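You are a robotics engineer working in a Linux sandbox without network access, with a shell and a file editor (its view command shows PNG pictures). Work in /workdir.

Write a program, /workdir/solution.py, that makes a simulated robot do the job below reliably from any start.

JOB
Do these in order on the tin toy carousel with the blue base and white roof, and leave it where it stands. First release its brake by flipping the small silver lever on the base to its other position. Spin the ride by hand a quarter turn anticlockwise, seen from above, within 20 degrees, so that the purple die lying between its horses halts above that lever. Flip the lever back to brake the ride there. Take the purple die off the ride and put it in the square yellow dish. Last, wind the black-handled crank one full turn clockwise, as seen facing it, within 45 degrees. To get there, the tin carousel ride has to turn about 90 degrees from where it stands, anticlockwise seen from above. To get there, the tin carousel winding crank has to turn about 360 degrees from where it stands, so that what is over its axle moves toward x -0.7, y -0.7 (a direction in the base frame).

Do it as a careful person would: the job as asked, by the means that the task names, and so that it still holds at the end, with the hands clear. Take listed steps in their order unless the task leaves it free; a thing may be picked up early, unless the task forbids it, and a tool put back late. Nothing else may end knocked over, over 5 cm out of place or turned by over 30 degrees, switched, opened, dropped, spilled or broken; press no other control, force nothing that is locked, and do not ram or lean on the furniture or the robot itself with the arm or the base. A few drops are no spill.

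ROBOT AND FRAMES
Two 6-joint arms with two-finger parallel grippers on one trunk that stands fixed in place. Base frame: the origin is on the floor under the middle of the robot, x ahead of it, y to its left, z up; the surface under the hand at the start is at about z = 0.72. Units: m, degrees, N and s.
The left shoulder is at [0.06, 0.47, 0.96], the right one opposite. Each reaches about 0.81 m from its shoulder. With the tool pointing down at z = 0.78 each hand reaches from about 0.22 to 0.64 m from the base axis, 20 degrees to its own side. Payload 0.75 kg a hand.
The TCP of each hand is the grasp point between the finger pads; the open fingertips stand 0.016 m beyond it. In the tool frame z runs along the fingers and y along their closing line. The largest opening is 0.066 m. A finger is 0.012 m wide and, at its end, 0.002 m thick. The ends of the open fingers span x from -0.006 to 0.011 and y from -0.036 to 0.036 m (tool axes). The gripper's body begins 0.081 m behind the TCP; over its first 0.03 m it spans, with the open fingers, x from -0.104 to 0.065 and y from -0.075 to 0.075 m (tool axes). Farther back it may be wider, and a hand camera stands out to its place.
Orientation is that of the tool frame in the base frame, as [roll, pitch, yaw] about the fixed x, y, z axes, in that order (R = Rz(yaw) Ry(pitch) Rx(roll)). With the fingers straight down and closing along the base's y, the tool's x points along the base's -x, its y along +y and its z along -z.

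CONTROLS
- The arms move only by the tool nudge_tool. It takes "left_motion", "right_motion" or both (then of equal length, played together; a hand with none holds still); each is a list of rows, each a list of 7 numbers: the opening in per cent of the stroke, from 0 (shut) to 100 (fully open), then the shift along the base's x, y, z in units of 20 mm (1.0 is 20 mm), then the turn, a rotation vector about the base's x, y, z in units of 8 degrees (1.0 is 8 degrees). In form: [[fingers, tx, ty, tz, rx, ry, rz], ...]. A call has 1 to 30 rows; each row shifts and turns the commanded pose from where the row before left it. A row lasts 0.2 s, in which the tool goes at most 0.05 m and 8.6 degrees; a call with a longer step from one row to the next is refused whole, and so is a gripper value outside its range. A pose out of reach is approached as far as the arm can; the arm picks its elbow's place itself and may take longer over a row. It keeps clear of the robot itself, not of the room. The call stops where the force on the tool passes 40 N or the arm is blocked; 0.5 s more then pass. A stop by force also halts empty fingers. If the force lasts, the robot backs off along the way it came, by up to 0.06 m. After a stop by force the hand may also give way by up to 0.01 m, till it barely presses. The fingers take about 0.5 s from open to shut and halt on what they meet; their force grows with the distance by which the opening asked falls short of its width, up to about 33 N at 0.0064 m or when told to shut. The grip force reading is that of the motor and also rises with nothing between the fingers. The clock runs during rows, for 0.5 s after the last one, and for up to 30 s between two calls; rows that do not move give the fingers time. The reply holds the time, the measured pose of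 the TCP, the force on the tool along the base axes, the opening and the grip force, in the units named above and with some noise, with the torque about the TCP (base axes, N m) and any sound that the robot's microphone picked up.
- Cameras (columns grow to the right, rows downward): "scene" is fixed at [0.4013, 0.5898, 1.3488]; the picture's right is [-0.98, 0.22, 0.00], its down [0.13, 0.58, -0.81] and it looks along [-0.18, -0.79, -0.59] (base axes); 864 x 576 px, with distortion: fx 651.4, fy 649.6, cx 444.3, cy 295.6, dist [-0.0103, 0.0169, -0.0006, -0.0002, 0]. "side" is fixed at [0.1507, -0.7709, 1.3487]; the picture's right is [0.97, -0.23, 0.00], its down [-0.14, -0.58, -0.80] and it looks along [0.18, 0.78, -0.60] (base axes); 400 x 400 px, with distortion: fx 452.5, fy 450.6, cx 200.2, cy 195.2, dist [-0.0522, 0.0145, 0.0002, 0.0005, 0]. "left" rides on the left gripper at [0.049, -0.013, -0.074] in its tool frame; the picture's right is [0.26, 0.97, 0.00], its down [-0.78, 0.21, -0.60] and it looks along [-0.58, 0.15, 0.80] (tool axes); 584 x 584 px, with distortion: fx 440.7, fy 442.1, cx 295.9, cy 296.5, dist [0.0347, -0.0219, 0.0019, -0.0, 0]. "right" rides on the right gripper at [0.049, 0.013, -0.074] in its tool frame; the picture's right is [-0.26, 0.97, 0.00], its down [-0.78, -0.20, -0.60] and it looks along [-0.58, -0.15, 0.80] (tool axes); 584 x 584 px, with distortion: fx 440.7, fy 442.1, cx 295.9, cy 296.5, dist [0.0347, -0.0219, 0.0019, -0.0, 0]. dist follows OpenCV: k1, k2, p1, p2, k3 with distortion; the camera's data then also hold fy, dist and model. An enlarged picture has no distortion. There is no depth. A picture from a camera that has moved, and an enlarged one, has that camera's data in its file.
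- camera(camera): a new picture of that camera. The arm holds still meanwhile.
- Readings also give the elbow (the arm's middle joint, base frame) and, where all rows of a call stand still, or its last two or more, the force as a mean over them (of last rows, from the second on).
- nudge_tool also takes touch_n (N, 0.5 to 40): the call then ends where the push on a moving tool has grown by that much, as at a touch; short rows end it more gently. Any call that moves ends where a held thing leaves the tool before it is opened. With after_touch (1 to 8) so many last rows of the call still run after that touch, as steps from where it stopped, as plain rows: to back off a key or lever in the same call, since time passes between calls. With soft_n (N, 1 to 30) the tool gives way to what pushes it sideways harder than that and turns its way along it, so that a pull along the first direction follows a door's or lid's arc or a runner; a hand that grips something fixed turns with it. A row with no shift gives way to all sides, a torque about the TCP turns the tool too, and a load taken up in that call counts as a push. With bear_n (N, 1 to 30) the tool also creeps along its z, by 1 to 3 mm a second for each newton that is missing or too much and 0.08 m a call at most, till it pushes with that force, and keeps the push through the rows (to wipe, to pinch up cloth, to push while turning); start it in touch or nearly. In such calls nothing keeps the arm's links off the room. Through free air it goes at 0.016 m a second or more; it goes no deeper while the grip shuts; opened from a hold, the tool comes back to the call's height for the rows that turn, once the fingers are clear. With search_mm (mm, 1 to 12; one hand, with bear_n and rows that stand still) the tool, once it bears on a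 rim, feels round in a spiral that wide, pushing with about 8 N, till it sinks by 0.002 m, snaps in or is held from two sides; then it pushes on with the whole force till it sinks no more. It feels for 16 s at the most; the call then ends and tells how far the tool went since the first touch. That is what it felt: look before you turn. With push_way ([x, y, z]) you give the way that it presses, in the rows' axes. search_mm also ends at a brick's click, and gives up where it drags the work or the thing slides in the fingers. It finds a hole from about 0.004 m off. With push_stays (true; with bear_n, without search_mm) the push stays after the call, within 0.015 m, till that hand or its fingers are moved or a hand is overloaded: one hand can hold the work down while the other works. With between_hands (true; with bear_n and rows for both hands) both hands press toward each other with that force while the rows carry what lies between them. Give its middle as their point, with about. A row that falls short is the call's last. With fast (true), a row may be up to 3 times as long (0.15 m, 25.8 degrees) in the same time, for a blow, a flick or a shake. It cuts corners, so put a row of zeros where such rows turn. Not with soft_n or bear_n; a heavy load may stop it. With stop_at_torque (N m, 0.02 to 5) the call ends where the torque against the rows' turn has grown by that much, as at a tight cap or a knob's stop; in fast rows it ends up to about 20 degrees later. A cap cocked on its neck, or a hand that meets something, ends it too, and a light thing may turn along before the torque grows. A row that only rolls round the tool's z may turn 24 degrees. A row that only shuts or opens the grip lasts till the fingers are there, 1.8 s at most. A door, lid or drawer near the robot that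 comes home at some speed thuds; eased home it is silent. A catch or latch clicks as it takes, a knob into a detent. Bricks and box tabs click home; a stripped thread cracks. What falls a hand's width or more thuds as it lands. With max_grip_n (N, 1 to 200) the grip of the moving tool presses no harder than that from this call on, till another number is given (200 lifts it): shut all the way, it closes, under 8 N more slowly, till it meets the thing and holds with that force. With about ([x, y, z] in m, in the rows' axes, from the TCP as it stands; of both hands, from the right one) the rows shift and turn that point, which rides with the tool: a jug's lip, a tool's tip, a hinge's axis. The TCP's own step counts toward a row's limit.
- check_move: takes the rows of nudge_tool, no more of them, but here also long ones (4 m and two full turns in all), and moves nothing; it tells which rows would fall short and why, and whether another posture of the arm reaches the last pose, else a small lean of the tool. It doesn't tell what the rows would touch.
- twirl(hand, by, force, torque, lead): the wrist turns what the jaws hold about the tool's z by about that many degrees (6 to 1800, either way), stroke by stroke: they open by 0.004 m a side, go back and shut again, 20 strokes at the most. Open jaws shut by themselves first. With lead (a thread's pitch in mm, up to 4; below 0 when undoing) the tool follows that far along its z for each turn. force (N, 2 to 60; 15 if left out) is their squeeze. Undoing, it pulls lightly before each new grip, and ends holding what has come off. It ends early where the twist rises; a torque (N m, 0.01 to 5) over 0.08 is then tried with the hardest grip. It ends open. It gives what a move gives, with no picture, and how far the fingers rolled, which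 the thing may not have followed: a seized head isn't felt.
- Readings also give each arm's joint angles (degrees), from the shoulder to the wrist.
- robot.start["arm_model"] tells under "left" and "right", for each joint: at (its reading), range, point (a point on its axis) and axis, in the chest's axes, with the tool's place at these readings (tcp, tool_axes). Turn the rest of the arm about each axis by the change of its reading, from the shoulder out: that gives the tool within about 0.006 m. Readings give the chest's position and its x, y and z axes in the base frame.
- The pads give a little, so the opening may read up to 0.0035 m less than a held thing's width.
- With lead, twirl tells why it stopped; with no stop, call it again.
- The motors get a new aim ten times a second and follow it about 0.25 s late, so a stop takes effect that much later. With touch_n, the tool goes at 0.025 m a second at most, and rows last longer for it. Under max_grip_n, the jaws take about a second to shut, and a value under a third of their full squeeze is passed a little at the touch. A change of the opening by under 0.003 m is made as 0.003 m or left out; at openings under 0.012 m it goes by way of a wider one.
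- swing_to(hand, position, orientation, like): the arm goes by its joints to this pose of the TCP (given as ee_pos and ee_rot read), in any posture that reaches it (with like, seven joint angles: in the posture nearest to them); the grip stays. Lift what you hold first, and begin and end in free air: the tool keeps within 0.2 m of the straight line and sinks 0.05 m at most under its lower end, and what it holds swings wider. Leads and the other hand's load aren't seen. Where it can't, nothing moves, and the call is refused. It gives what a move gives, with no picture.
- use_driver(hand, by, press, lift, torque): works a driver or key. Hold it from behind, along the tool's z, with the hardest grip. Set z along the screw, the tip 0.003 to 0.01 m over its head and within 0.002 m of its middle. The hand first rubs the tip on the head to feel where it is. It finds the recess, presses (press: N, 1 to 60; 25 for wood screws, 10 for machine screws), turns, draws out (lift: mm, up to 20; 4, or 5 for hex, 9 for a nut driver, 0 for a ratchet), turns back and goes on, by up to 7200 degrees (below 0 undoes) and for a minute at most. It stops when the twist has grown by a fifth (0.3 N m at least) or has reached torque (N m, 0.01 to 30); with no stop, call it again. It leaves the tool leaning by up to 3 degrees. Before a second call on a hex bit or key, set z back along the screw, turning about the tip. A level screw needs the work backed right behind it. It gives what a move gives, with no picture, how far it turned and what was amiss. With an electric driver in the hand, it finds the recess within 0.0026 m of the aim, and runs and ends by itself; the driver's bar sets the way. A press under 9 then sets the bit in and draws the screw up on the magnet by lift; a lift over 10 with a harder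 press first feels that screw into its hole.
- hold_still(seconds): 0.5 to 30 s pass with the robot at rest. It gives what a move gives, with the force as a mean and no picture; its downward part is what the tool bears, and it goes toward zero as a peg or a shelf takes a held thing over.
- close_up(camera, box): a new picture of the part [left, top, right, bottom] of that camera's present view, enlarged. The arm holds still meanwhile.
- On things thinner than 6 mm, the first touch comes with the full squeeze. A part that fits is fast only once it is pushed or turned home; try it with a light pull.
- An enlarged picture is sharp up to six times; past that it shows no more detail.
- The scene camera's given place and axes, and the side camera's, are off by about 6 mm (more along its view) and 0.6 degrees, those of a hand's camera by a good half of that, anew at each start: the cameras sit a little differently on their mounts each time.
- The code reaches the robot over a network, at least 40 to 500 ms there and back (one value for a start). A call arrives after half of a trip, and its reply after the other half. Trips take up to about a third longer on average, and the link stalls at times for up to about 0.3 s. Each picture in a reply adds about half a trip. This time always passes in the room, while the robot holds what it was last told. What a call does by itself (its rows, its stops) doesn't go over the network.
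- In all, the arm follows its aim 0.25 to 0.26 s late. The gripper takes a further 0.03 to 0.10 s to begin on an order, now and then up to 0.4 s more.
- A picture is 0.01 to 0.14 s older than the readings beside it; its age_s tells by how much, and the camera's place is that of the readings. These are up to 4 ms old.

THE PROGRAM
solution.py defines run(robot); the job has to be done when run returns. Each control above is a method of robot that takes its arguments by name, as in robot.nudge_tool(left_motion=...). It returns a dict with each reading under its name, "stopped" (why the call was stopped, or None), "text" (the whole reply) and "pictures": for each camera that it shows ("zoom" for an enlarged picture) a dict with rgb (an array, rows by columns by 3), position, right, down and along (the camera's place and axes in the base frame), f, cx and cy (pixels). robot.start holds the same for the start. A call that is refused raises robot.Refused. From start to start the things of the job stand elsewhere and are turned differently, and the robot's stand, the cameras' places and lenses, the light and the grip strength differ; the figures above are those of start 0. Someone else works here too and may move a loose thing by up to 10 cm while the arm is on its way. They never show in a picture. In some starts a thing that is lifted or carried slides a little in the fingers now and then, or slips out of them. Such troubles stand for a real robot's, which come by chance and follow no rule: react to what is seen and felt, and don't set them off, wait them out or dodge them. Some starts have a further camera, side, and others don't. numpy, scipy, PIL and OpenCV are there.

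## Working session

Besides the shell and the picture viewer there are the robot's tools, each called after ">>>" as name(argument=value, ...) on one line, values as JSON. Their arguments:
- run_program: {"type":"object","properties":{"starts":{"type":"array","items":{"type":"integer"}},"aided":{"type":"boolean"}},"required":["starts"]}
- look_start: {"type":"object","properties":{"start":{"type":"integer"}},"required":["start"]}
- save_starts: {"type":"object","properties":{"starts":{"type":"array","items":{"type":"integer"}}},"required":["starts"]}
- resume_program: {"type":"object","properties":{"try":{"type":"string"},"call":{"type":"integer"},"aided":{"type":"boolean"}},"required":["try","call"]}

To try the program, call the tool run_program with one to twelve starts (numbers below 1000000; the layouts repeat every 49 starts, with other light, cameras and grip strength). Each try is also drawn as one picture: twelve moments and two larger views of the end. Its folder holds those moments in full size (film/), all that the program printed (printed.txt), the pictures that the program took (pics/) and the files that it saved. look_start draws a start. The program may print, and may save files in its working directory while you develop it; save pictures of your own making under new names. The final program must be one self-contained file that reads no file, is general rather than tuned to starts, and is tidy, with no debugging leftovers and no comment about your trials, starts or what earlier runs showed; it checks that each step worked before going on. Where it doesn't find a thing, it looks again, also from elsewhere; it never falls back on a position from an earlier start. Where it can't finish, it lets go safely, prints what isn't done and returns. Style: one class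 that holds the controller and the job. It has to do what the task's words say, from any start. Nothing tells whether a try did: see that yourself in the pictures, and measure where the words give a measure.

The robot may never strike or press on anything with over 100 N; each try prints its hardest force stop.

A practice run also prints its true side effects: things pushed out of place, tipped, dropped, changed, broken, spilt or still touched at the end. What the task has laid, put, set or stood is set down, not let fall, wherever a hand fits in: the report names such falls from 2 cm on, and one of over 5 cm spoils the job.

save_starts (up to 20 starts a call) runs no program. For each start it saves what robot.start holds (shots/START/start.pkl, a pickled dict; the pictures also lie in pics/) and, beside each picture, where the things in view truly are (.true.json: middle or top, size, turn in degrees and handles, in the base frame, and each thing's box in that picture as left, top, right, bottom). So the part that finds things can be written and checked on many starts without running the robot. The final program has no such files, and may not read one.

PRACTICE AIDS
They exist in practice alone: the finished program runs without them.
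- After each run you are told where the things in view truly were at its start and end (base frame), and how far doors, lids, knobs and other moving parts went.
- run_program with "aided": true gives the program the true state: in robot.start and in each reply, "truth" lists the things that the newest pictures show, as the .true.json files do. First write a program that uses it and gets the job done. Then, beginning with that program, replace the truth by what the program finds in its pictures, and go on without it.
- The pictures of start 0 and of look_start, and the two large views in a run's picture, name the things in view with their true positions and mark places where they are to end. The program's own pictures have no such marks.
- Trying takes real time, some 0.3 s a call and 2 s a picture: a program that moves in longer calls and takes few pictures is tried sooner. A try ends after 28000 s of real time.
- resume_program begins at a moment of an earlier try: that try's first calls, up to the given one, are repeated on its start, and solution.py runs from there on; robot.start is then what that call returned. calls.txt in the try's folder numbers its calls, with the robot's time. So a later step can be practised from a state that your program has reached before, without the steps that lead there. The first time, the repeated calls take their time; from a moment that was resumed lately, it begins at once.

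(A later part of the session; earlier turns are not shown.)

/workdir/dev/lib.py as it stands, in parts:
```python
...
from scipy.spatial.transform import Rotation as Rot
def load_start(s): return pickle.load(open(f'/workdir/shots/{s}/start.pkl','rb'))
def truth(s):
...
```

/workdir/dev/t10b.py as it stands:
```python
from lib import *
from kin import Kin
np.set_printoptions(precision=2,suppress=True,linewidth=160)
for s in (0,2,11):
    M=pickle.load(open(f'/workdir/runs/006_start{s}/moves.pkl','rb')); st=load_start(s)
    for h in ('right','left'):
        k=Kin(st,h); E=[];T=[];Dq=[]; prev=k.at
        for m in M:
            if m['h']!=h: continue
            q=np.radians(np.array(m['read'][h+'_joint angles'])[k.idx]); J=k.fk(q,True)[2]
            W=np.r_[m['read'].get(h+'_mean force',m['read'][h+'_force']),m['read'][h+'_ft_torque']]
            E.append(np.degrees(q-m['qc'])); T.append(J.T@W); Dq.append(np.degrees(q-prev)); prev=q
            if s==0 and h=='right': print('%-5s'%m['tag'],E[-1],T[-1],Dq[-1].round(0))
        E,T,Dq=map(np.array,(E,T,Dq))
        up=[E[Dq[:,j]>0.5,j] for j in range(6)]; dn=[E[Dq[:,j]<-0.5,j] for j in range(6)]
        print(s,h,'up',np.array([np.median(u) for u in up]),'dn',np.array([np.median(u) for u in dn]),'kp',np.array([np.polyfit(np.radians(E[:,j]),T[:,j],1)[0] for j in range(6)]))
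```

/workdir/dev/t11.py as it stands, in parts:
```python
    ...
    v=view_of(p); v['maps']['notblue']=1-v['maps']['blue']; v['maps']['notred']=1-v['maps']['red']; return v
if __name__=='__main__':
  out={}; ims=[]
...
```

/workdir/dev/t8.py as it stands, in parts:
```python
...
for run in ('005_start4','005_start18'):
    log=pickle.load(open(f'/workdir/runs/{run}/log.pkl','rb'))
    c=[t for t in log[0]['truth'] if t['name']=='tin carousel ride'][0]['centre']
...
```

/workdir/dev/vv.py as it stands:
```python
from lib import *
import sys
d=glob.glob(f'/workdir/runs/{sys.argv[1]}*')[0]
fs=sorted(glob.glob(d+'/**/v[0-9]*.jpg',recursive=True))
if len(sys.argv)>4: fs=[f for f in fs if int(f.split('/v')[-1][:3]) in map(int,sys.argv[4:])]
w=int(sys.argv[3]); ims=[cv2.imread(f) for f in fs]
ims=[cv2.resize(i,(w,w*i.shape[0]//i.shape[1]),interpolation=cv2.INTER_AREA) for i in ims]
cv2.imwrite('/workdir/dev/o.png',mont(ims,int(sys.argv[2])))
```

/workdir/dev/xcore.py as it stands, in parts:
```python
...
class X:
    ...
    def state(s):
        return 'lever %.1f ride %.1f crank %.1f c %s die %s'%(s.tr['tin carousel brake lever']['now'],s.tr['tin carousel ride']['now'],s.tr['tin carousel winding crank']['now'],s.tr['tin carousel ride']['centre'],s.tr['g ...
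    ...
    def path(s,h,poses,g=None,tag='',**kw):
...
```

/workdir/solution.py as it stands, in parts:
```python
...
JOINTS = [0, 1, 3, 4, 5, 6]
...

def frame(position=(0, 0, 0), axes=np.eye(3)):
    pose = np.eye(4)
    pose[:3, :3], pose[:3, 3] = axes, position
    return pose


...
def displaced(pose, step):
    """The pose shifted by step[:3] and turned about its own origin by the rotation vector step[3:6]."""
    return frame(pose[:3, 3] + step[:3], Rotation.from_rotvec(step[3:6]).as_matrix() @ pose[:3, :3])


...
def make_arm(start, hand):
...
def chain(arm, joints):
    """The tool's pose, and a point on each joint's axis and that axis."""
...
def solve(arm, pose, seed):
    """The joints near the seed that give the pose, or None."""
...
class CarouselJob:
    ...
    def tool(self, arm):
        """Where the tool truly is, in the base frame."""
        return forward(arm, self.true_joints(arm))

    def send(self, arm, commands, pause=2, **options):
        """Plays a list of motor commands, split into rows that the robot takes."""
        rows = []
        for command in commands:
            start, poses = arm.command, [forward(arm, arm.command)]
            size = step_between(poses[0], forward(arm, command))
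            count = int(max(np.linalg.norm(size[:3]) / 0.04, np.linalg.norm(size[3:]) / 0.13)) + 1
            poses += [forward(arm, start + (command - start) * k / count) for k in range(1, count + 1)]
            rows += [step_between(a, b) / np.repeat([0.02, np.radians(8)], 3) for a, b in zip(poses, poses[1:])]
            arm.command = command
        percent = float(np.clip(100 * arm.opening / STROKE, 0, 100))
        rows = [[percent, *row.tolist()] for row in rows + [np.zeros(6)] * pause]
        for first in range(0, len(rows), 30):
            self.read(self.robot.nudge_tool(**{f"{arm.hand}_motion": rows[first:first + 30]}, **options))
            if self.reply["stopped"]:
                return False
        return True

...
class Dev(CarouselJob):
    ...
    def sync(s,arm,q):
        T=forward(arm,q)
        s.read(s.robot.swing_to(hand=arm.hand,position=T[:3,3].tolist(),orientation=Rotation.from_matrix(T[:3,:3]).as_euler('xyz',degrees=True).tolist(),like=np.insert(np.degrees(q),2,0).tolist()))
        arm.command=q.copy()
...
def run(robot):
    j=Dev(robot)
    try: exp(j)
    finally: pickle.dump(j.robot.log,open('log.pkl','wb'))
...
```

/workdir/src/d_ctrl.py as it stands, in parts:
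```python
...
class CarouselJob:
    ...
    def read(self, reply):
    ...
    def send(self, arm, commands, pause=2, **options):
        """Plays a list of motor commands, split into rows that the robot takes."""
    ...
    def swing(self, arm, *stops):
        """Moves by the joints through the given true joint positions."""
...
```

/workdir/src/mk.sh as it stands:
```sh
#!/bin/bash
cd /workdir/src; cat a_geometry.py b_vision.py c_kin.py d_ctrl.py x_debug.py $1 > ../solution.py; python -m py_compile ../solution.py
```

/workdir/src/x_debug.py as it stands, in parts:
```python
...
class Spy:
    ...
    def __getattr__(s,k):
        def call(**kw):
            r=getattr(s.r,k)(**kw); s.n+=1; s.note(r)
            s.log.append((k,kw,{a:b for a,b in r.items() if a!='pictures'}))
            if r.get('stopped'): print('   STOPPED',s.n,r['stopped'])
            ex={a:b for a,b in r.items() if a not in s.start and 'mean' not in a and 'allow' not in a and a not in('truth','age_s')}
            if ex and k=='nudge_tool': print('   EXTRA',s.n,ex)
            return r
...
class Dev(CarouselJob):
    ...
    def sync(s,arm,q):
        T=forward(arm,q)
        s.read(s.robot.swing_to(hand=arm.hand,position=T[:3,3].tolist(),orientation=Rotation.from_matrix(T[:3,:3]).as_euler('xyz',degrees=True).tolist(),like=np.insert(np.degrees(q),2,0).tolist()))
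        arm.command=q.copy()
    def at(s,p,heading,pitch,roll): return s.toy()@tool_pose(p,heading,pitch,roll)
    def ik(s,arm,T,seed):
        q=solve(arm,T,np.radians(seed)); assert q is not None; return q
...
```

>>> run_program(starts=[0], aided=true)

```text
start 0: the program ran to its end; ended at 67 s after 61 calls; force stops 2, the hardest at 44 N; side effects: none; picture: runs/007_start0/film.png
truly, at the start (base frame, m): tin carousel brake lever middle [0.38, 0.001, 0.763], turned to -0.0 degrees (shut 0.0, open 50.0); tin carousel ride middle [0.52, 0.0, 0.95], turned to 0.0 degrees (shut 0.0, open 360.0); game die middle [0.524, 0.049, 0.843], turned -129.0 degrees; finished badge dish middle [0.428, -0.324, 0.732], turned -7.0 degrees; tin carousel winding crank middle [0.404, 0.116, 0.744], turned to -0.0 degrees (shut 0.0, open 360.0); tin carousel middle [0.52, 0.0, 0.773], turned -135.0 degrees
truly, at the end (base frame, m): tin carousel brake lever middle [0.375, -0.014, 0.763], turned to -0.0 degrees (shut 0.0, open 50.0); tin carousel ride middle [0.515, -0.008, 0.95], turned to -0.2 degrees (shut 0.0, open 360.0); game die middle [0.516, 0.041, 0.843], turned -126.0 degrees; finished badge dish middle [0.428, -0.324, 0.732], turned -7.0 degrees; tin carousel winding crank middle [0.393, 0.101, 0.744], turned to -0.0 degrees (shut 0.0, open 360.0); tin carousel middle [0.515, -0.008, 0.773], turned -132.0 degrees; toy car middle [0.78, -0.055, 0.835], turned 4.0 degrees; toy truck middle [0.78, 0.07, 0.837], turned 8.0 degrees
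truly, parts that move: tin carousel brake lever turns from 0 (shut) to 50 (open) degrees: -0 at the start, -0 to 4.6 on the way, -0 at the end; tin carousel ride turns from 0 (shut) to 360 (open) degrees: 0 at the start, -0.2 to 0 on the way, -0.2 at the end; tin carousel winding crank turns from 0 (shut) to 360 (open) degrees: -0 at the start, -0 to -0 on the way, -0 at the end
e -0.2 crank -0.0 c [0.516, -0.007] die [0.517, 0.042, 0.843]
   EXTRA 46 {'stops so far': '1, the hardest at 40 N'}
up12    46 r p [-152.6  -12.5   49.6] err [ -5.1 -12.2   2. ] lag [ 0.2 -7.2 -1.  -0.1  1.1  0.2] F [ 2.   1.9 -4.1] w 0.0115 q [ 71.  51.  79. -59.  52. 104.]
     TRUE lever 4.5 ride -0.2 crank -0.0 c [0.516, -0.007] die [0.517, 0.042, 0.843]
   EXTRA 48 {'stops so far': '1, the hardest at 40 N'}
up13    48 r p [-152.6  -12.5   49.5] err [ -5.1 -12.2   1.9] lag [ 0.2 -7.6 -1.   0.5  1.4 -0.5] F [ 4.7  5.9 -7.4] w 0.0115 q [ 71.  51.  79. -59.  52. 104.]
     TRUE lever 4.6 ride -0.2 crank -0.0 c [0.516, -0.007] die [0.517, 0.042, 0.843]
   EXTRA 50 {'stops so far': '1, the hardest at 40 N'}
up14    50 r p [-152.7  -12.7   49.5] err [ -5.2 -12.4   1.9] lag [ 0.2 -8.  -1.   0.7  1.7 -0.7] F [  9.4  19.6 -13.2] w 0.0115 q [ 71.  51.  79. -59.  52. 103.]
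     TRUE lever 4.6 ride -0.2 crank -0.0 c [0.516, -0.007] die [0.517, 0.042, 0.843]
   EXTRA 52 {'stops so far': '1, the hardest at 40 N'}
up15    52 r p [-153.6  -14.3   49.5] err [ -6.1 -13.9   1.9] lag [ 0.2 -8.4 -1.2  0.6  1.6 -0.5] F [ 10.2  20.4 -16.1] w 0.0115 q [ 71.  51.  79. -58.  52. 103.]
     TRUE lever 4.6 ride -0.2 crank -0.0 c [0.515, -0.008] die [0.516, 0.041, 0.843]
     TRUE lever 4.6 ride -0.2 crank -0.0 c [0.515, -0.008] die [0.516, 0.041, 0.843]
   EXTRA 55 {'stops so far': '1, the hardest at 40 N'}
   STOPPED 56 stopped in row 5 (right hand): the force on the tool passed its limit at 44 N (the readings are from after the stop); the commanded pose is now the measured one
   EXTRA 56 {'stops so far': '2, the hardest at 44 N', 'stopped in row 5 (right hand)': 'the force on the tool passed its limit at 44 N (the readings are from after the stop); the commanded pose is now the measured one'}
   EXTRA 57 {'stops so far': '2, the hardest at 44 N'}
open    57 r p [-151.9  -15.4   38.4] err [ -4.4 -15.   -9.2] lag [-0.1 -2.3  1.7  0.7 -1.3  0.8] F [ 0.2  1.5 -1.3] w 0.03 q [ 71.  53.  77. -59.  54. 102.]
   EXTRA 58 {'stops so far': '2, the hardest at 44 N'}
   EXTRA 59 {'stops so far': '2, the hardest at 44 N'}
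   EXTRA 60 {'stops so far': '2, the hardest at 44 N'}
True
back    60 r p [-182.2   -0.5  101.4] err [-0.4 -0.5  0.1] lag [ 0.2 -3.5  1.8  0.6 -1.2  0.4] F [ 4.6 18.1 -7.4] w 0.03 q [ 75.  43.  82. -59.  54. 107.]
look 61 r  match 0.56 hits 111 jump [2.9 3.4 1.9] [ 0.5 -0.2  0.4] ride -0.2 TRUE lever -0.0 ride -0.2 crank -0.0 c [0.515, -0.008] die [0.516, 0.041, 0.843]
```

```bash
cd /workdir/dev; grep -v "stops so far" ../runs/007_start0/printed.txt | cut -c1-190 | head -42; python vv.py 007 4 450
```

```text
park    1 l p [-237.   430.5  385.5]  lag [-0.2 -1.3  0.2  0.2 -0.2 -0. ] F [11.  -2.8  9.8] w 0.066 q [ 10. -24. 105.  -0. 100.  10.]
park    2 r p [-236.4 -430.5  385.9]  lag [-0.  -1.3  0.3 -0.   0.2  0.1] F [10.4  2.3  5.8] w 0.066 q [ 10. -24. 105.   0. 100.  10.]
A1      4 r p [-250.7   -7.5  201.8]  lag [ 0.2 -0.2 -0.2 -0.3 -0.1 -0.1] F [1.2 3.7 5.2] w 0.066 q [ 79.  30.  82. -40.  69.  94.]
look 5 r  match 0.79 hits 293 jump [-2.  -9.9 -3.5] [ 0.6  3.7 -1.8] ride 0.1 TRUE lever -0.0 ride 0.0 crank -0.0 c [0.52, 0.0] die [0.524, 0.049, 0.843]
False
A4      11 r p [-201.1   -0.8  117.8] err [-1.1 -0.8 -2.2] lag [ 0.1 -2.2 -0.4 -0.2  0.5 -0.1] F [ 3.1 10.7 -5.8] w 0.066 q [ 77.  41.  83. -57.  57. 107.]
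look 12 r  match 0.75 hits 243 jump [ 0.6 -0.2  0. ] [-0.1  0.1 -0.2] ride -0.3 TRUE lever -0.0 ride 0.0 crank -0.0 c [0.52, 0.0] die [0.524, 0.049, 0.843]
True
pre     17 r p [-168.3   -0.4   69.1] err [-0.5 -0.4  0. ] lag [ 0.  -0.3 -0.7 -0.2  0.2 -0. ] F [ -4.  -13.3   5.5] w 0.03 q [ 73.  48.  80. -61.  52. 109.]
look 18 r  match 0.68 hits 148 jump [ 0.7  0.  -1.2] [-0.  -0.2 -0.1] ride -0.3 TRUE lever -0.0 ride 0.0 crank -0.0 c [0.52, 0.0] die [0.524, 0.049, 0.843]
True
at      20 r p [-146.9    0.4   47.5] err [ 0.2  0.4 -0. ] lag [-0.  -0.3 -0.7  0.2  0.4 -0.5] F [-2.6 -7.4  3.8] w 0.03 q [ 71.  52.  77. -62.  50. 110.]
look 21 r  match 0.62 hits 133 jump [-0.7  0.   0.2] [ 0.1 -0.  -0. ] ride -0.3 TRUE lever -0.0 ride 0.0 crank -0.0 c [0.52, 0.0] die [0.524, 0.049, 0.843]
     TRUE lever -0.0 ride 0.0 crank -0.0 c [0.52, 0.0] die [0.524, 0.049, 0.843]
shut    23 r p [-147.7    0.4   47.8] err [-0.2  0.8  0.2] lag [-0.  -0.3 -0.7  0.2  0.4 -0.2] F [-2.8 -9.7  5.5] w 0.0115 q [ 71.  52.  77. -62.  50. 109.]
up1     24 r p [-148.2   -0.8   47.8] err [-0.7 -0.5  0.2] lag [-0.  -3.   0.1  0.   0.5  0.1] F [  8.1  21.  -11.8] w 0.0115 q [ 71.  52.  77. -62.  50. 108.]
     TRUE lever 0.6 ride -0.2 crank -0.0 c [0.52, -0.001] die [0.524, 0.048, 0.843]
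up2     26 r p [-148.6   -1.2   47.8] err [-1.1 -0.8  0.2] lag [-0.1 -3.4  0.2  0.1  0.6  0.3] F [  8.9  19.1 -14.9] w 0.0115 q [ 71.  52.  78. -61.  50. 108.]
     TRUE lever 0.9 ride -0.2 crank -0.0 c [0.52, -0.001] die [0.523, 0.048, 0.843]
up3     28 r p [-149.5   -2.9   48.1] err [-2.  -2.6  0.5] lag [-0.  -3.7 -0.1  0.   0.7 -0.1] F [  9.6  21.7 -17.2] w 0.0115 q [ 71.  51.  78. -61.  50. 108.]
     TRUE lever 1.5 ride -0.2 crank -0.0 c [0.519, -0.002] die [0.522, 0.047, 0.843]
up4     30 r p [-150.    -4.5   48.3] err [-2.5 -4.1  0.7] lag [ 0.  -3.9 -0.2 -0.1  0.9  0.5] F [ 10.2  21.5 -18.9] w 0.0115 q [ 71.  51.  78. -61.  50. 107.]
     TRUE lever 2.1 ride -0.2 crank -0.0 c [0.518, -0.003] die [0.521, 0.046, 0.843]
up5     32 r p [-150.6   -6.1   48.8] err [-3.1 -5.8  1.2] lag [-0.  -4.4 -0.6 -0.9  0.4  1. ] F [  0.9  -0.8 -18.2] w 0.0115 q [ 71.  51.  78. -60.  51. 106.]
     TRUE lever 2.9 ride -0.2 crank -0.0 c [0.518, -0.004] die [0.52, 0.045, 0.843]
up6     34 r p [-151.6   -9.3   48.6] err [-4.1 -9.   1. ] lag [ 0.  -4.5 -0.8 -0.3  0.8  0.5] F [  8.4  23.6 -21.9] w 0.0115 q [ 71.  51.  79. -60.  51. 106.]
     TRUE lever 3.1 ride -0.2 crank -0.0 c [0.517, -0.006] die [0.519, 0.044, 0.843]
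up7     36 r p [-151.5  -10.8   48.8] err [ -4.  -10.4   1.2] lag [-0.  -5.  -1.4 -0.4  0.6  0.5] F [  2.5   4.5 -23.3] w 0.0115 q [ 71.  51.  79. -60.  51. 106.]
     TRUE lever 3.5 ride -0.2 crank -0.0 c [0.517, -0.006] die [0.519, 0.043, 0.843]
up8     38 r p [-151.6  -10.9   48.8] err [ -4.1 -10.6   1.2] lag [ 0.  -5.4 -1.2 -0.   0.7  0. ] F [  7.9  22.5 -27.5] w 0.0115 q [ 71.  51.  79. -60.  52. 105.]
     TRUE lever 3.8 ride -0.2 crank -0.0 c [0.517, -0.006] die [0.519, 0.043, 0.843]
up9     40 r p [-151.7  -11.2   48.9] err [ -4.2 -10.9   1.3] lag [ 0.2 -5.9 -1.1  0.2  0.8  0.2] F [  9.5  16.6 -30. ] w 0.0115 q [ 71.  51.  79. -60.  52. 105.]
     TRUE lever 3.9 ride -0.2 crank -0.0 c [0.516, -0.007] die [0.518, 0.043, 0.843]
up10    42 r p [-152.2  -11.9   48.9] err [ -4.7 -11.5   1.3] lag [ 0.2 -6.4 -1.   0.1  0.8 -0.1] F [  9.4  19.  -32.1] w 0.0115 q [ 71.  51.  79. -59.  52. 105.]
     TRUE lever 4.3 ride -0.2 crank -0.0 c [0.516, -0.007] die [0.518, 0.042, 0.843]
   STOPPED 44 stopped in row 3 (right hand): the force on the tool passed its limit at 40 N (the readings are from after the stop); the commanded pose is now the measured one
up11    44 r p [-152.6  -12.5   49.6] err [ -5.1 -12.2   2. ] lag [ 0.2 -6.7 -1.  -0.1  0.9  0.1] F [ 0.4 -2.5 -0.7] w 0.0115 q [ 71.  51.  79. -59.  52. 104.]
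     TRUE lever 4.5 ride -0.2 crank -0.0 c [0.516, -0.007] die [0.517, 0.042, 0.843]
up12    46 r p [-152.6  -12.5   49.6] err [ -5.1 -12.2   2. ] lag [ 0.2 -7.2 -1.  -0.1  1.1  0.2] F [ 2.   1.9 -4.1] w 0.0115 q [ 71.  51.  79. -59.  52. 104.]
     TRUE lever 4.5 ride -0.2 crank -0.0 c [0.516, -0.007] die [0.517, 0.042, 0.843]
up13    48 r p [-152.6  -12.5   49.5] err [ -5.1 -12.2   1.9] lag [ 0.2 -7.6 -1.   0.5  1.4 -0.5] F [ 4.7  5.9 -7.4] w 0.0115 q [ 71.  51.  79. -59.  52. 104.]
     TRUE lever 4.6 ride -0.2 crank -0.0 c [0.516, -0.007] die [0.517, 0.042, 0.843]
```

View /workdir/dev/o.png

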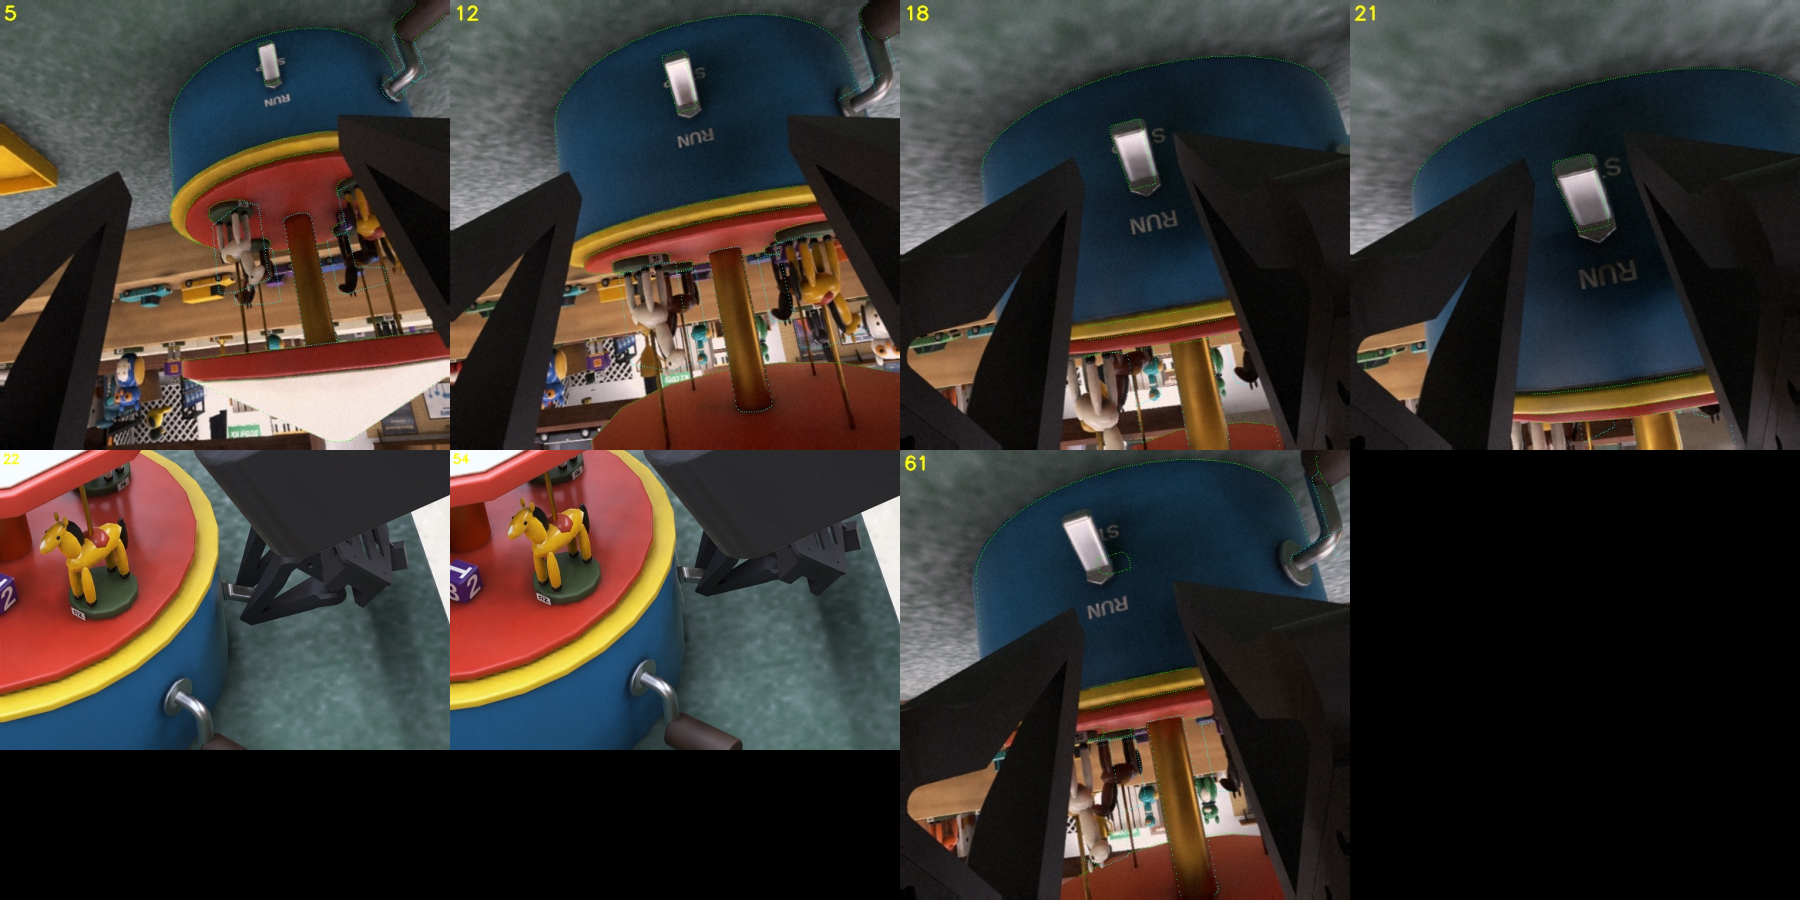

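```bash
cd /workdir/dev; cat > t13.py <<'E'
import sys,pickle; sys.path.insert(0,'/workdir')
import solution as S, numpy as np
from solution import *
st=pickle.load(open('/workdir/shots/0/start.pkl','rb')); L=pickle.load(open('/workdir/runs/007_start0/log.pkl','rb'))
a=make_arm(st,'right'); T=None; A=[];B=[]
for n,(k,kw,r) in enumerate(L,1):
    if k=='swing_to' and kw['hand']=='right': T=frame(kw['position'],Rotation.from_euler('xyz',kw['orientation'],degrees=True).as_matrix())
    if k!='nudge_tool' or T is None: continue
    for row in kw['right_motion']: T=displaced(T,np.array(row[1:])*np.repeat([.02,np.radians(8)],3))
    q=np.radians(r['right_joint angles'])[JOINTS]; M=frame(r['right_ee_pos'],Rotation.from_euler('xyz',r['right_ee_rot'],degrees=True).as_matrix())
    q=solve(a,M,q)
    if r['stopped']: T=M; continue
    qc=solve(a,T,q); tool,P,Ax=chain(a,q); J=np.c_[np.cross(Ax,tool[:3,3]-P),Ax].T
    f=[v for kk,v in r.items() if 'mean' in kk and 'right' in kk]
    tau=J.T@np.r_[f[0] if f else r['right_force'],r['right_ft_torque']]
    A.append(q-qc);B.append(tau)
    if n<25 or n>56: print(n,len(kw['right_motion']),np.degrees(q).round(2),np.degrees(qc-q).round(2),tau.round(2))
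A,B=np.array(A),np.array(B)
for j in range(6):
    p=np.polyfit(A[:,j],B[:,j],1); print(j,p,(B[:,j]-np.polyval(p,A[:,j])).std(),B[:,j].std())
print([k for k in r]); print(L[-2][2]['text'])
E
python t13.py; python t10b.py | grep kp | sed 's/.*kp/kp/'
```

```text
3 30 [ 57.19  13.05  69.88 -17.17  93.55  55.67] [ 0.19  0.01 -0.98 -0.19 -0.27  0.37] [-1.04  1.45  4.66  0.38  3.35 -0.  ]
4 22 [ 79.38  29.5   82.29 -40.3   68.54  94.22] [ 0.24 -0.18 -0.24 -0.3  -0.15 -0.09] [ 0.05 -2.33 -2.11 -0.61 -0.2   0.03]
6 7 [ 76.77  40.92  82.21 -56.84  57.15 106.79] [-0.03 -0.09 -1.15 -0.52 -0.02  0.05] [-2.15  0.23  4.07  1.01  3.24  0.03]
7 3 [ 76.7   40.85  83.53 -57.3   57.09 107.12] [ 0.03  0.08 -0.79 -0.27  0.48 -0.14] [ 0.97 -2.52 -2.23 -0.56 -0.74  0.07]
8 3 [ 76.83  41.16  82.86 -56.95  57.35 107.04] [ 0.17 -0.07 -1.3  -0.09  0.41 -0.33] [-2.65  0.06  3.83  0.72  2.77 -0.01]
9 3 [ 76.85  41.22  82.71 -57.05  57.35 106.77] [-0.16 -1.82 -0.46 -0.33 -0.12 -0.16] [ 1.3   0.85 -1.29 -0.03 -1.21  0.07]
10 3 [ 76.62  41.21  82.73 -57.06  56.98 106.84] [-0.02 -2.02 -0.21 -0.31  0.19  0.04] [ 2.47  0.62 -3.22 -0.57 -2.53 -0.02]
11 3 [ 76.89  41.21  83.13 -57.18  57.37 107.09] [ 0.11 -2.21 -0.35 -0.2   0.47 -0.12] [ 1.61  1.58 -2.58 -0.52 -2.98 -0.04]
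13 5 [ 76.96  41.21  83.1  -57.15  57.8  106.96] [ 0.04 -2.21 -0.32 -0.23  0.04  0.01] [ 0.61  2.19 -0.44  0.05 -1.68  0.02]
14 8 [ 73.12  48.73  79.39 -60.54  52.32 108.75] [ 0.01 -0.5  -0.43 -0.58 -0.03  0.71] [-1.96 -0.33  3.68  0.95  3.14  0.07]
15 3 [ 73.12  48.56  80.13 -61.23  52.21 110.11] [ 0.25 -2.68  0.11 -0.13 -0.08  0.17] [ 2.28  1.51 -3.42 -0.61 -2.97  0.04]
16 3 [ 73.31  48.14  80.35 -60.87  52.21 109.82] [ 0.16 -2.52 -0.05  0.09 -0.14 -0.34] [ 2.41  1.93 -3.31 -0.7  -3.18 -0.03]
17 3 [ 73.15  48.1   80.44 -60.52  51.86 109.25] [ 0.03 -0.34 -0.74 -0.17  0.21 -0.01] [-0.96 -0.41  2.17  0.42  1.78 -0.03]
19 8 [ 71.    51.73  77.52 -62.09  49.85 109.45] [-0.02 -0.25 -0.72 -0.06  0.06 -0.15] [-1.09 -0.96  2.07  0.55  2.21  0.08]
20 3 [ 71.    51.91  77.46 -62.17  50.11 109.59] [-0.02 -0.34 -0.66  0.16  0.43 -0.47] [-0.62 -0.79  1.62  0.3   1.2  -0.08]
23 5 [ 71.    51.92  77.45 -62.17  50.12 109.31] [-0.02 -0.34 -0.65  0.16  0.42 -0.2 ] [-0.8  -0.99  1.59  0.3   1.23 -0.03]
24 3 [ 70.94  51.79  77.49 -61.53  50.26 108.31] [-0.05 -2.96  0.11  0.04  0.45  0.11] [ 2.24  2.67 -2.68 -0.33 -3.38 -0.01]
57 5 [ 71.01  52.77  77.16 -58.99  53.72 101.88] [ 0.01  0.03 -0.06 -0.23  0.09  0.09] [ 0.5  -0.01 -0.21 -0.07  0.05  0.01]
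58 10 [ 74.6   44.79  79.77 -58.81  56.09 106.07] [ 0.33 -1.54  0.72 -0.4   0.34  0.72] [ 2.12  1.72 -3.3  -0.74 -3.64 -0.09]
59 3 [ 74.65  43.76  81.72 -58.62  55.43 107.51] [ 0.28 -1.64  0.84 -0.27 -0.1   0.55] [ 2.55  1.71 -3.56 -0.73 -3.25 -0.05]
60 3 [ 74.64  43.49  82.11 -58.52  54.5  106.98] [ 0.3  -1.47  0.57 -0.32  0.1  -0.09] [ 2.55  1.69 -3.58 -0.59 -3.22  0.06]
0 [-95.7404   0.8885] 1.6020801573228889 1.6144901666040112
1 [121.8589  -1.4444] 1.4290072804496337 4.149568219682098
2 [207.7533  -1.604 ] 1.8297327201582134 2.8642568769344607
3 [43.8333 -0.049 ] 0.6551465548582847 0.7000884333894977
4 [296.3906  -0.147 ] 2.167041613114013 2.7310350788679068
5 [ 7.2219 -0.0525] 0.10011693927986853 0.11015154762604576
['stopped', 'text', 'taken', 'truth']
time_s: 66.6
left_ee_pos: [0.283, 0.4313, 1.1053]
left_ee_rot: [179.6, -1.2, -180.0]
left_force: [-2.8, -0.5, -2.6]
left_mean force: [-2.0, 0.28, -2.55]
left_ft_torque: [-0.04, -0.21, -0.02]
left_gripper_width: 0.066
left_grip_force: 0.0
left_joint angles: [10.1, -23.7, 0.0, 104.8, -0.2, 100.2, 10.0]
left_elbow: [-0.0051, 0.4821, 1.2588]
right_ee_pos: [0.3365, 0.0123, 0.8257]
right_ee_rot: [-178.8, 46.9, -175.8]
right_force: [4.6, 18.1, -7.4]
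right_mean force: [4.72, 18.53, -7.6]
right_ft_torque: [-0.2, -0.08, -0.3]
right_gripper_width: 0.03
right_grip_force: 0.0
right_joint angles: [74.6, 43.4, 0.0, 82.2, -58.6, 54.5, 107.0]
right_elbow: [0.126, -0.2289, 1.1371]
right joints allow a turn about the tool's z of: [60.0, -280.0]
chest position: [0.0001, -0.0, 0.9602]
chest axes: [[1.0, 0.0, 0.0], [0.0, 1.0, 0.0], [0.0, 0.0, 1.0]]
stops so far: 2, the hardest at 44 N
kp [ -5.61  47.66  56.89 -10.4  -42.69   0.21]
kp [ 48.61  53.88  44.71  -4.7  -25.11  -0.26]
kp [ 31.22  57.44  55.4   -4.92 -34.02  -0.27]
kp [ 26.35  43.17  29.21  -4.07 -18.04   0.02]
kp [123.35  42.97  56.98  -8.12 -36.95  -0.27]
kp [110.74  39.22  57.73  -7.8  -39.93  -0.02]
```

```bash
cd /workdir/dev; cat > t14.py <<'E'
import sys,pickle; sys.path.insert(0,'/workdir')
from solution import *
def load(run,h='right'):
    s=run.split('start')[1]
    st=pickle.load(open(f'/workdir/shots/{s}/start.pkl','rb')); L=pickle.load(open(f'/workdir/runs/{run}/log.pkl','rb'))
    a=make_arm(st,h); T=None; D=[]
    for n,(k,kw,r) in enumerate(L,1):
        if k=='swing_to' and kw['hand']==h: T=frame(kw['position'],Rotation.from_euler('xyz',kw['orientation'],degrees=True).as_matrix())
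        if k!='nudge_tool' or T is None or h+'_motion' not in kw: continue
        for row in kw[h+'_motion']: T=displaced(T,np.array(row[1:])*np.repeat([.02,np.radians(8)],3))
        q=np.radians(r[h+'_joint angles'])[JOINTS]; M=frame(r[h+'_ee_pos'],Rotation.from_euler('xyz',r[h+'_ee_rot'],degrees=True).as_matrix())
        q2=solve(a,M,q)
        if r['stopped']: T=M; continue
        qc=solve(a,T,q); tool,P,Ax=chain(a,q); J=np.c_[np.cross(Ax,tool[:3,3]-P),Ax].T
        D.append(dict(n=n,q=q2,qr=q,qc=qc,J=J,F=np.array(r.get(h+'_mean force',r[h+'_force'])),M=np.array(r[h+'_ft_torque']),rows=len(kw[h+'_motion'])))
    return D
if __name__=='__main__':
  D=[d for d in load('007_start0') if d['rows']!=30]
  print(np.degrees(np.array([d['q']-d['qr'] for d in D])).std(0))
  for name in ('full','pos6','pos3'):
    A=[];B=[]
    for d in D:
        J=d['J']; G={'full':lambda:np.linalg.inv(J.T)[:3],'pos6':lambda:np.linalg.pinv(J[:3].T),'pos3':lambda:np.c_[np.linalg.inv(J[:3,:3].T),np.zeros((3,3))]}[name]()
        A.append(np.c_[G*(d['q']-d['qc']),G]);B.append(d['F'])
    A,B=np.vstack(A),np.concatenate(B); x=np.linalg.lstsq(A,B,rcond=None)[0]; print(name,x.round(1),(A@x-B).std())
  for d in D[:20]: print(d['n'],d['F'],d['M'],np.degrees(d['qc']-d['q']).round(2),(d['J'][:3].T@d['F']).round(1),(d['J'][3:].T@d['M']).round(2))
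E
python t14.py
```

```text
[0.0308 0.0385 0.0512 0.0554 0.0467 0.0492]
full [  83.8  135.1  143.6   54.5  -22.5 -103.7   12.2    0.7    1.4  -16.9   -1.5  -12.5] 3.4800512721509715
pos6 [   -138.8     174.      296.4    -188.9     262.2 -311746.4       4.2      -5.       11.8      -8.2      13.8  -63869.1] 3.6860340860843293
pos3 [-110.8  137.4  174.1    0.    -0.     0.     0.7   -2.    -1.4    0.     0.     0. ] 3.9466465986276194
4 [0.84 3.3  5.06] [-0.28  0.1  -0.25] [ 0.24 -0.18 -0.24 -0.3  -0.15 -0.09] [ 0.3 -2.6 -2.4 -0.7 -0.6 -0. ] [-0.25  0.29  0.29  0.14  0.36  0.03]
6 [ -4.46 -15.43   3.41] [-0.26 -0.02 -0.32] [-0.03 -0.09 -1.15 -0.52 -0.02  0.05] [-1.8 -0.   3.8  0.9  2.8  0. ] [-0.32  0.25  0.25  0.11  0.4   0.03]
7 [0.06 3.28 3.7 ] [0.23 0.13 0.15] [ 0.03  0.08 -0.79 -0.27  0.48 -0.14] [ 0.8 -2.3 -2.  -0.6 -0.4 -0. ] [ 0.15 -0.19 -0.19  0.06 -0.29  0.07]
8 [ -2.61 -15.95   3.16] [0.17 0.   0.2 ] [ 0.17 -0.07 -1.3  -0.09  0.41 -0.33] [-2.9  0.2  4.   0.8  3.   0. ] [ 0.2  -0.17 -0.17 -0.08 -0.25 -0.01]
9 [ 0.78  7.69 -2.95] [-0.19  0.   -0.31] [-0.16 -1.82 -0.46 -0.33 -0.12 -0.16] [ 1.6  0.7 -1.5 -0.2 -1.5 -0. ] [-0.31  0.18  0.18  0.14  0.34  0.07]
10 [ 2.45 15.12 -4.08] [-0.27 -0.06 -0.27] [-0.02 -2.02 -0.21 -0.31  0.19  0.04] [ 2.7  0.4 -3.5 -0.6 -2.9 -0. ] [-0.27  0.25  0.25  0.05  0.38 -0.01]
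11 [ 4.38 13.2  -6.52] [0.24 0.09 0.32] [ 0.11 -2.21 -0.35 -0.2   0.47 -0.12] [ 1.3  1.8 -2.4 -0.5 -2.6 -0. ] [ 0.32 -0.21 -0.21 -0.06 -0.41 -0.04]
13 [ 2.44  5.77 -6.1 ] [0.31 0.05 0.3 ] [ 0.04 -2.21 -0.32 -0.23  0.04  0.01] [ 0.3  2.5 -0.2  0.1 -1.3 -0. ] [ 0.3  -0.29 -0.29 -0.07 -0.42  0.02]
14 [ -5.66 -14.97   5.88] [-0.22 -0.01 -0.34] [ 0.01 -0.5  -0.43 -0.58 -0.03  0.71] [-1.6 -0.5  3.5  0.8  2.8  0. ] [-0.34  0.21  0.21  0.15  0.37  0.07]
15 [ 5.18 17.51 -8.05] [-0.24 -0.07 -0.32] [ 0.25 -2.68  0.11 -0.13 -0.08  0.17] [ 2.6  1.3 -3.6 -0.7 -3.4 -0. ] [-0.32  0.21  0.21  0.09  0.39  0.04]
16 [ 5.32 17.63 -9.01] [-0.15 -0.18 -0.12] [ 0.16 -2.52 -0.05  0.09 -0.14 -0.34] [ 2.5  1.8 -3.4 -0.6 -3.4 -0. ] [-0.12  0.09  0.09 -0.09  0.24 -0.03]
17 [-3.63 -9.4   3.85] [-0.03 -0.09  0.01] [ 0.03 -0.34 -0.74 -0.17  0.21 -0.01] [-1.  -0.4  2.2  0.5  1.7  0. ] [ 0.01  0.    0.   -0.08  0.05 -0.03]
19 [-4.69 -9.73  5.67] [-0.22 -0.04 -0.35] [-0.02 -0.25 -0.72 -0.06  0.06 -0.15] [-0.7 -1.2  1.9  0.4  1.8  0. ] [-0.35  0.19  0.19  0.14  0.39  0.08]
20 [-3.44 -8.4   4.25] [0.18 0.12 0.32] [-0.02 -0.34 -0.66  0.16  0.43 -0.47] [-0.9 -0.7  1.8  0.4  1.6  0. ] [ 0.32 -0.13 -0.13 -0.07 -0.38 -0.08]
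23 [-3.36 -8.98  4.6 ] [0.29 0.13 0.36] [-0.02 -0.34 -0.65  0.16  0.42 -0.2 ] [-1.2 -0.8  1.8  0.4  1.7  0. ] [ 0.36 -0.23 -0.23 -0.06 -0.48 -0.03]
24 [  6.05  16.46 -10.73] [0.04 0.13 0.06] [-0.05 -2.96  0.11  0.04  0.45  0.11] [ 2.2  2.7 -2.7 -0.4 -3.3 -0. ] [ 0.06  0.    0.    0.07 -0.11 -0.01]
26 [  8.46  18.12 -14.65] [0.28 0.14 0.58] [-0.06 -3.43  0.19  0.14  0.58  0.32] [ 1.5  4.4 -2.4 -0.3 -3.6 -0. ] [ 0.58 -0.22 -0.22 -0.19 -0.62 -0.19]
28 [  9.44  21.46 -17.64] [0.17 0.05 0.46] [-0.05 -3.66 -0.05  0.01  0.71 -0.07] [ 2.1  5.4 -2.7 -0.3 -4.4 -0. ] [ 0.46 -0.14 -0.14 -0.21 -0.44 -0.19]
30 [  9.38  21.54 -19.09] [0.3  0.14 0.59] [ 0.01 -3.93 -0.21 -0.11  0.87  0.49] [ 2.1  6.2 -2.3 -0.2 -4.5 -0. ] [ 0.59 -0.24 -0.24 -0.2  -0.64 -0.19]
32 [  1.29  -0.55 -18.26] [0.26 0.08 0.63] [-0.   -4.41 -0.58 -0.89  0.39  1.03] [-0.8 10.1  5.1  1.8 -0.7  0. ] [ 0.63 -0.22 -0.22 -0.27 -0.62 -0.25]
```

```bash
cd /workdir/src; sed -i "s/a not in('truth','age_s')/a not in('truth','age_s','stops so far') and 'stopped' not in a/" x_debug.py; cat > e5.py <<'E'
def exp(j):
    c=j.robot.tr['tin carousel ride']['centre']; j.state[:2]=c[:2]
    R,L=j.arms['right'],j.arms['left']
    for a in (L,R): j.sync(a,j.PARK)
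    SA=[70,30,95,-60,60,110]
    j.swing(R,j.ik(R,j.at([-.26,0,.34],0,65,180),SA),j.ik(R,j.at([-.21,0,.15],0,48,180),SA))
    q0=R.joints.copy(); f=open('servo.txt','w')
    def p(tag): print('%-6s'%tag,'cmd',np.degrees(R.command-q0).round(2),'q',np.degrees(R.joints-q0).round(2),R.force,j.reply['right_ft_torque'],file=f)
    def hold(n):
        for i in range(n): j.read(j.robot.hold_still(seconds=.5)); p('hold')
    p('0'); hold(5)
    for i in range(3): j.send(R,[],pause=2); p('zero')
    for k in range(6):
        for d in (.5,.5,1,-.5,-.5,-1,-1,1) if k in(1,2) else (.3,.3,.6,-.3,-.3,-.6):
            j.send(R,[R.command+np.radians(d)*np.eye(6)[k]]); p('j%d'%k)
        hold(1)
    f.close()
E
./mk.sh e5.py
```

```text
(no output)
```

>>> run_program(starts=[0], aided=true)

```text
start 0: the program ran to its end; ended at 78 s after 58 calls; force stops 0; side effects: none; picture: runs/008_start0/film.png
truly, at the start (base frame, m): tin carousel brake lever middle [0.38, 0.001, 0.763], turned to -0.0 degrees (shut 0.0, open 50.0); tin carousel ride middle [0.52, 0.0, 0.95], turned to 0.0 degrees (shut 0.0, open 360.0); game die middle [0.524, 0.049, 0.843], turned -129.0 degrees; finished badge dish middle [0.428, -0.324, 0.732], turned -7.0 degrees; tin carousel winding crank middle [0.404, 0.116, 0.744], turned to -0.0 degrees (shut 0.0, open 360.0); tin carousel middle [0.52, 0.0, 0.773], turned -135.0 degrees
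truly, at the end (base frame, m): tin carousel brake lever middle [0.38, 0.001, 0.763], turned to -0.0 degrees (shut 0.0, open 50.0); tin carousel ride middle [0.52, 0.0, 0.95], turned to 0.0 degrees (shut 0.0, open 360.0); game die middle [0.524, 0.049, 0.843], turned -129.0 degrees; finished badge dish middle [0.428, -0.324, 0.732], turned -7.0 degrees; tin carousel winding crank middle [0.404, 0.116, 0.744], turned to -0.0 degrees (shut 0.0, open 360.0); tin carousel middle [0.52, 0.0, 0.773], turned -135.0 degrees
truly, parts that move: tin carousel brake lever turns from 0 (shut) to 50 (open) degrees: -0 at the start, -0 to -0 on the way, -0 at the end; tin carousel ride turns from 0 (shut) to 360 (open) degrees: 0 at the start, 0 to 0 on the way, 0 at the end; tin carousel winding crank turns from 0 (shut) to 360 (open) degrees: -0 at the start, -0 to -0 on the way, -0 at the end
```

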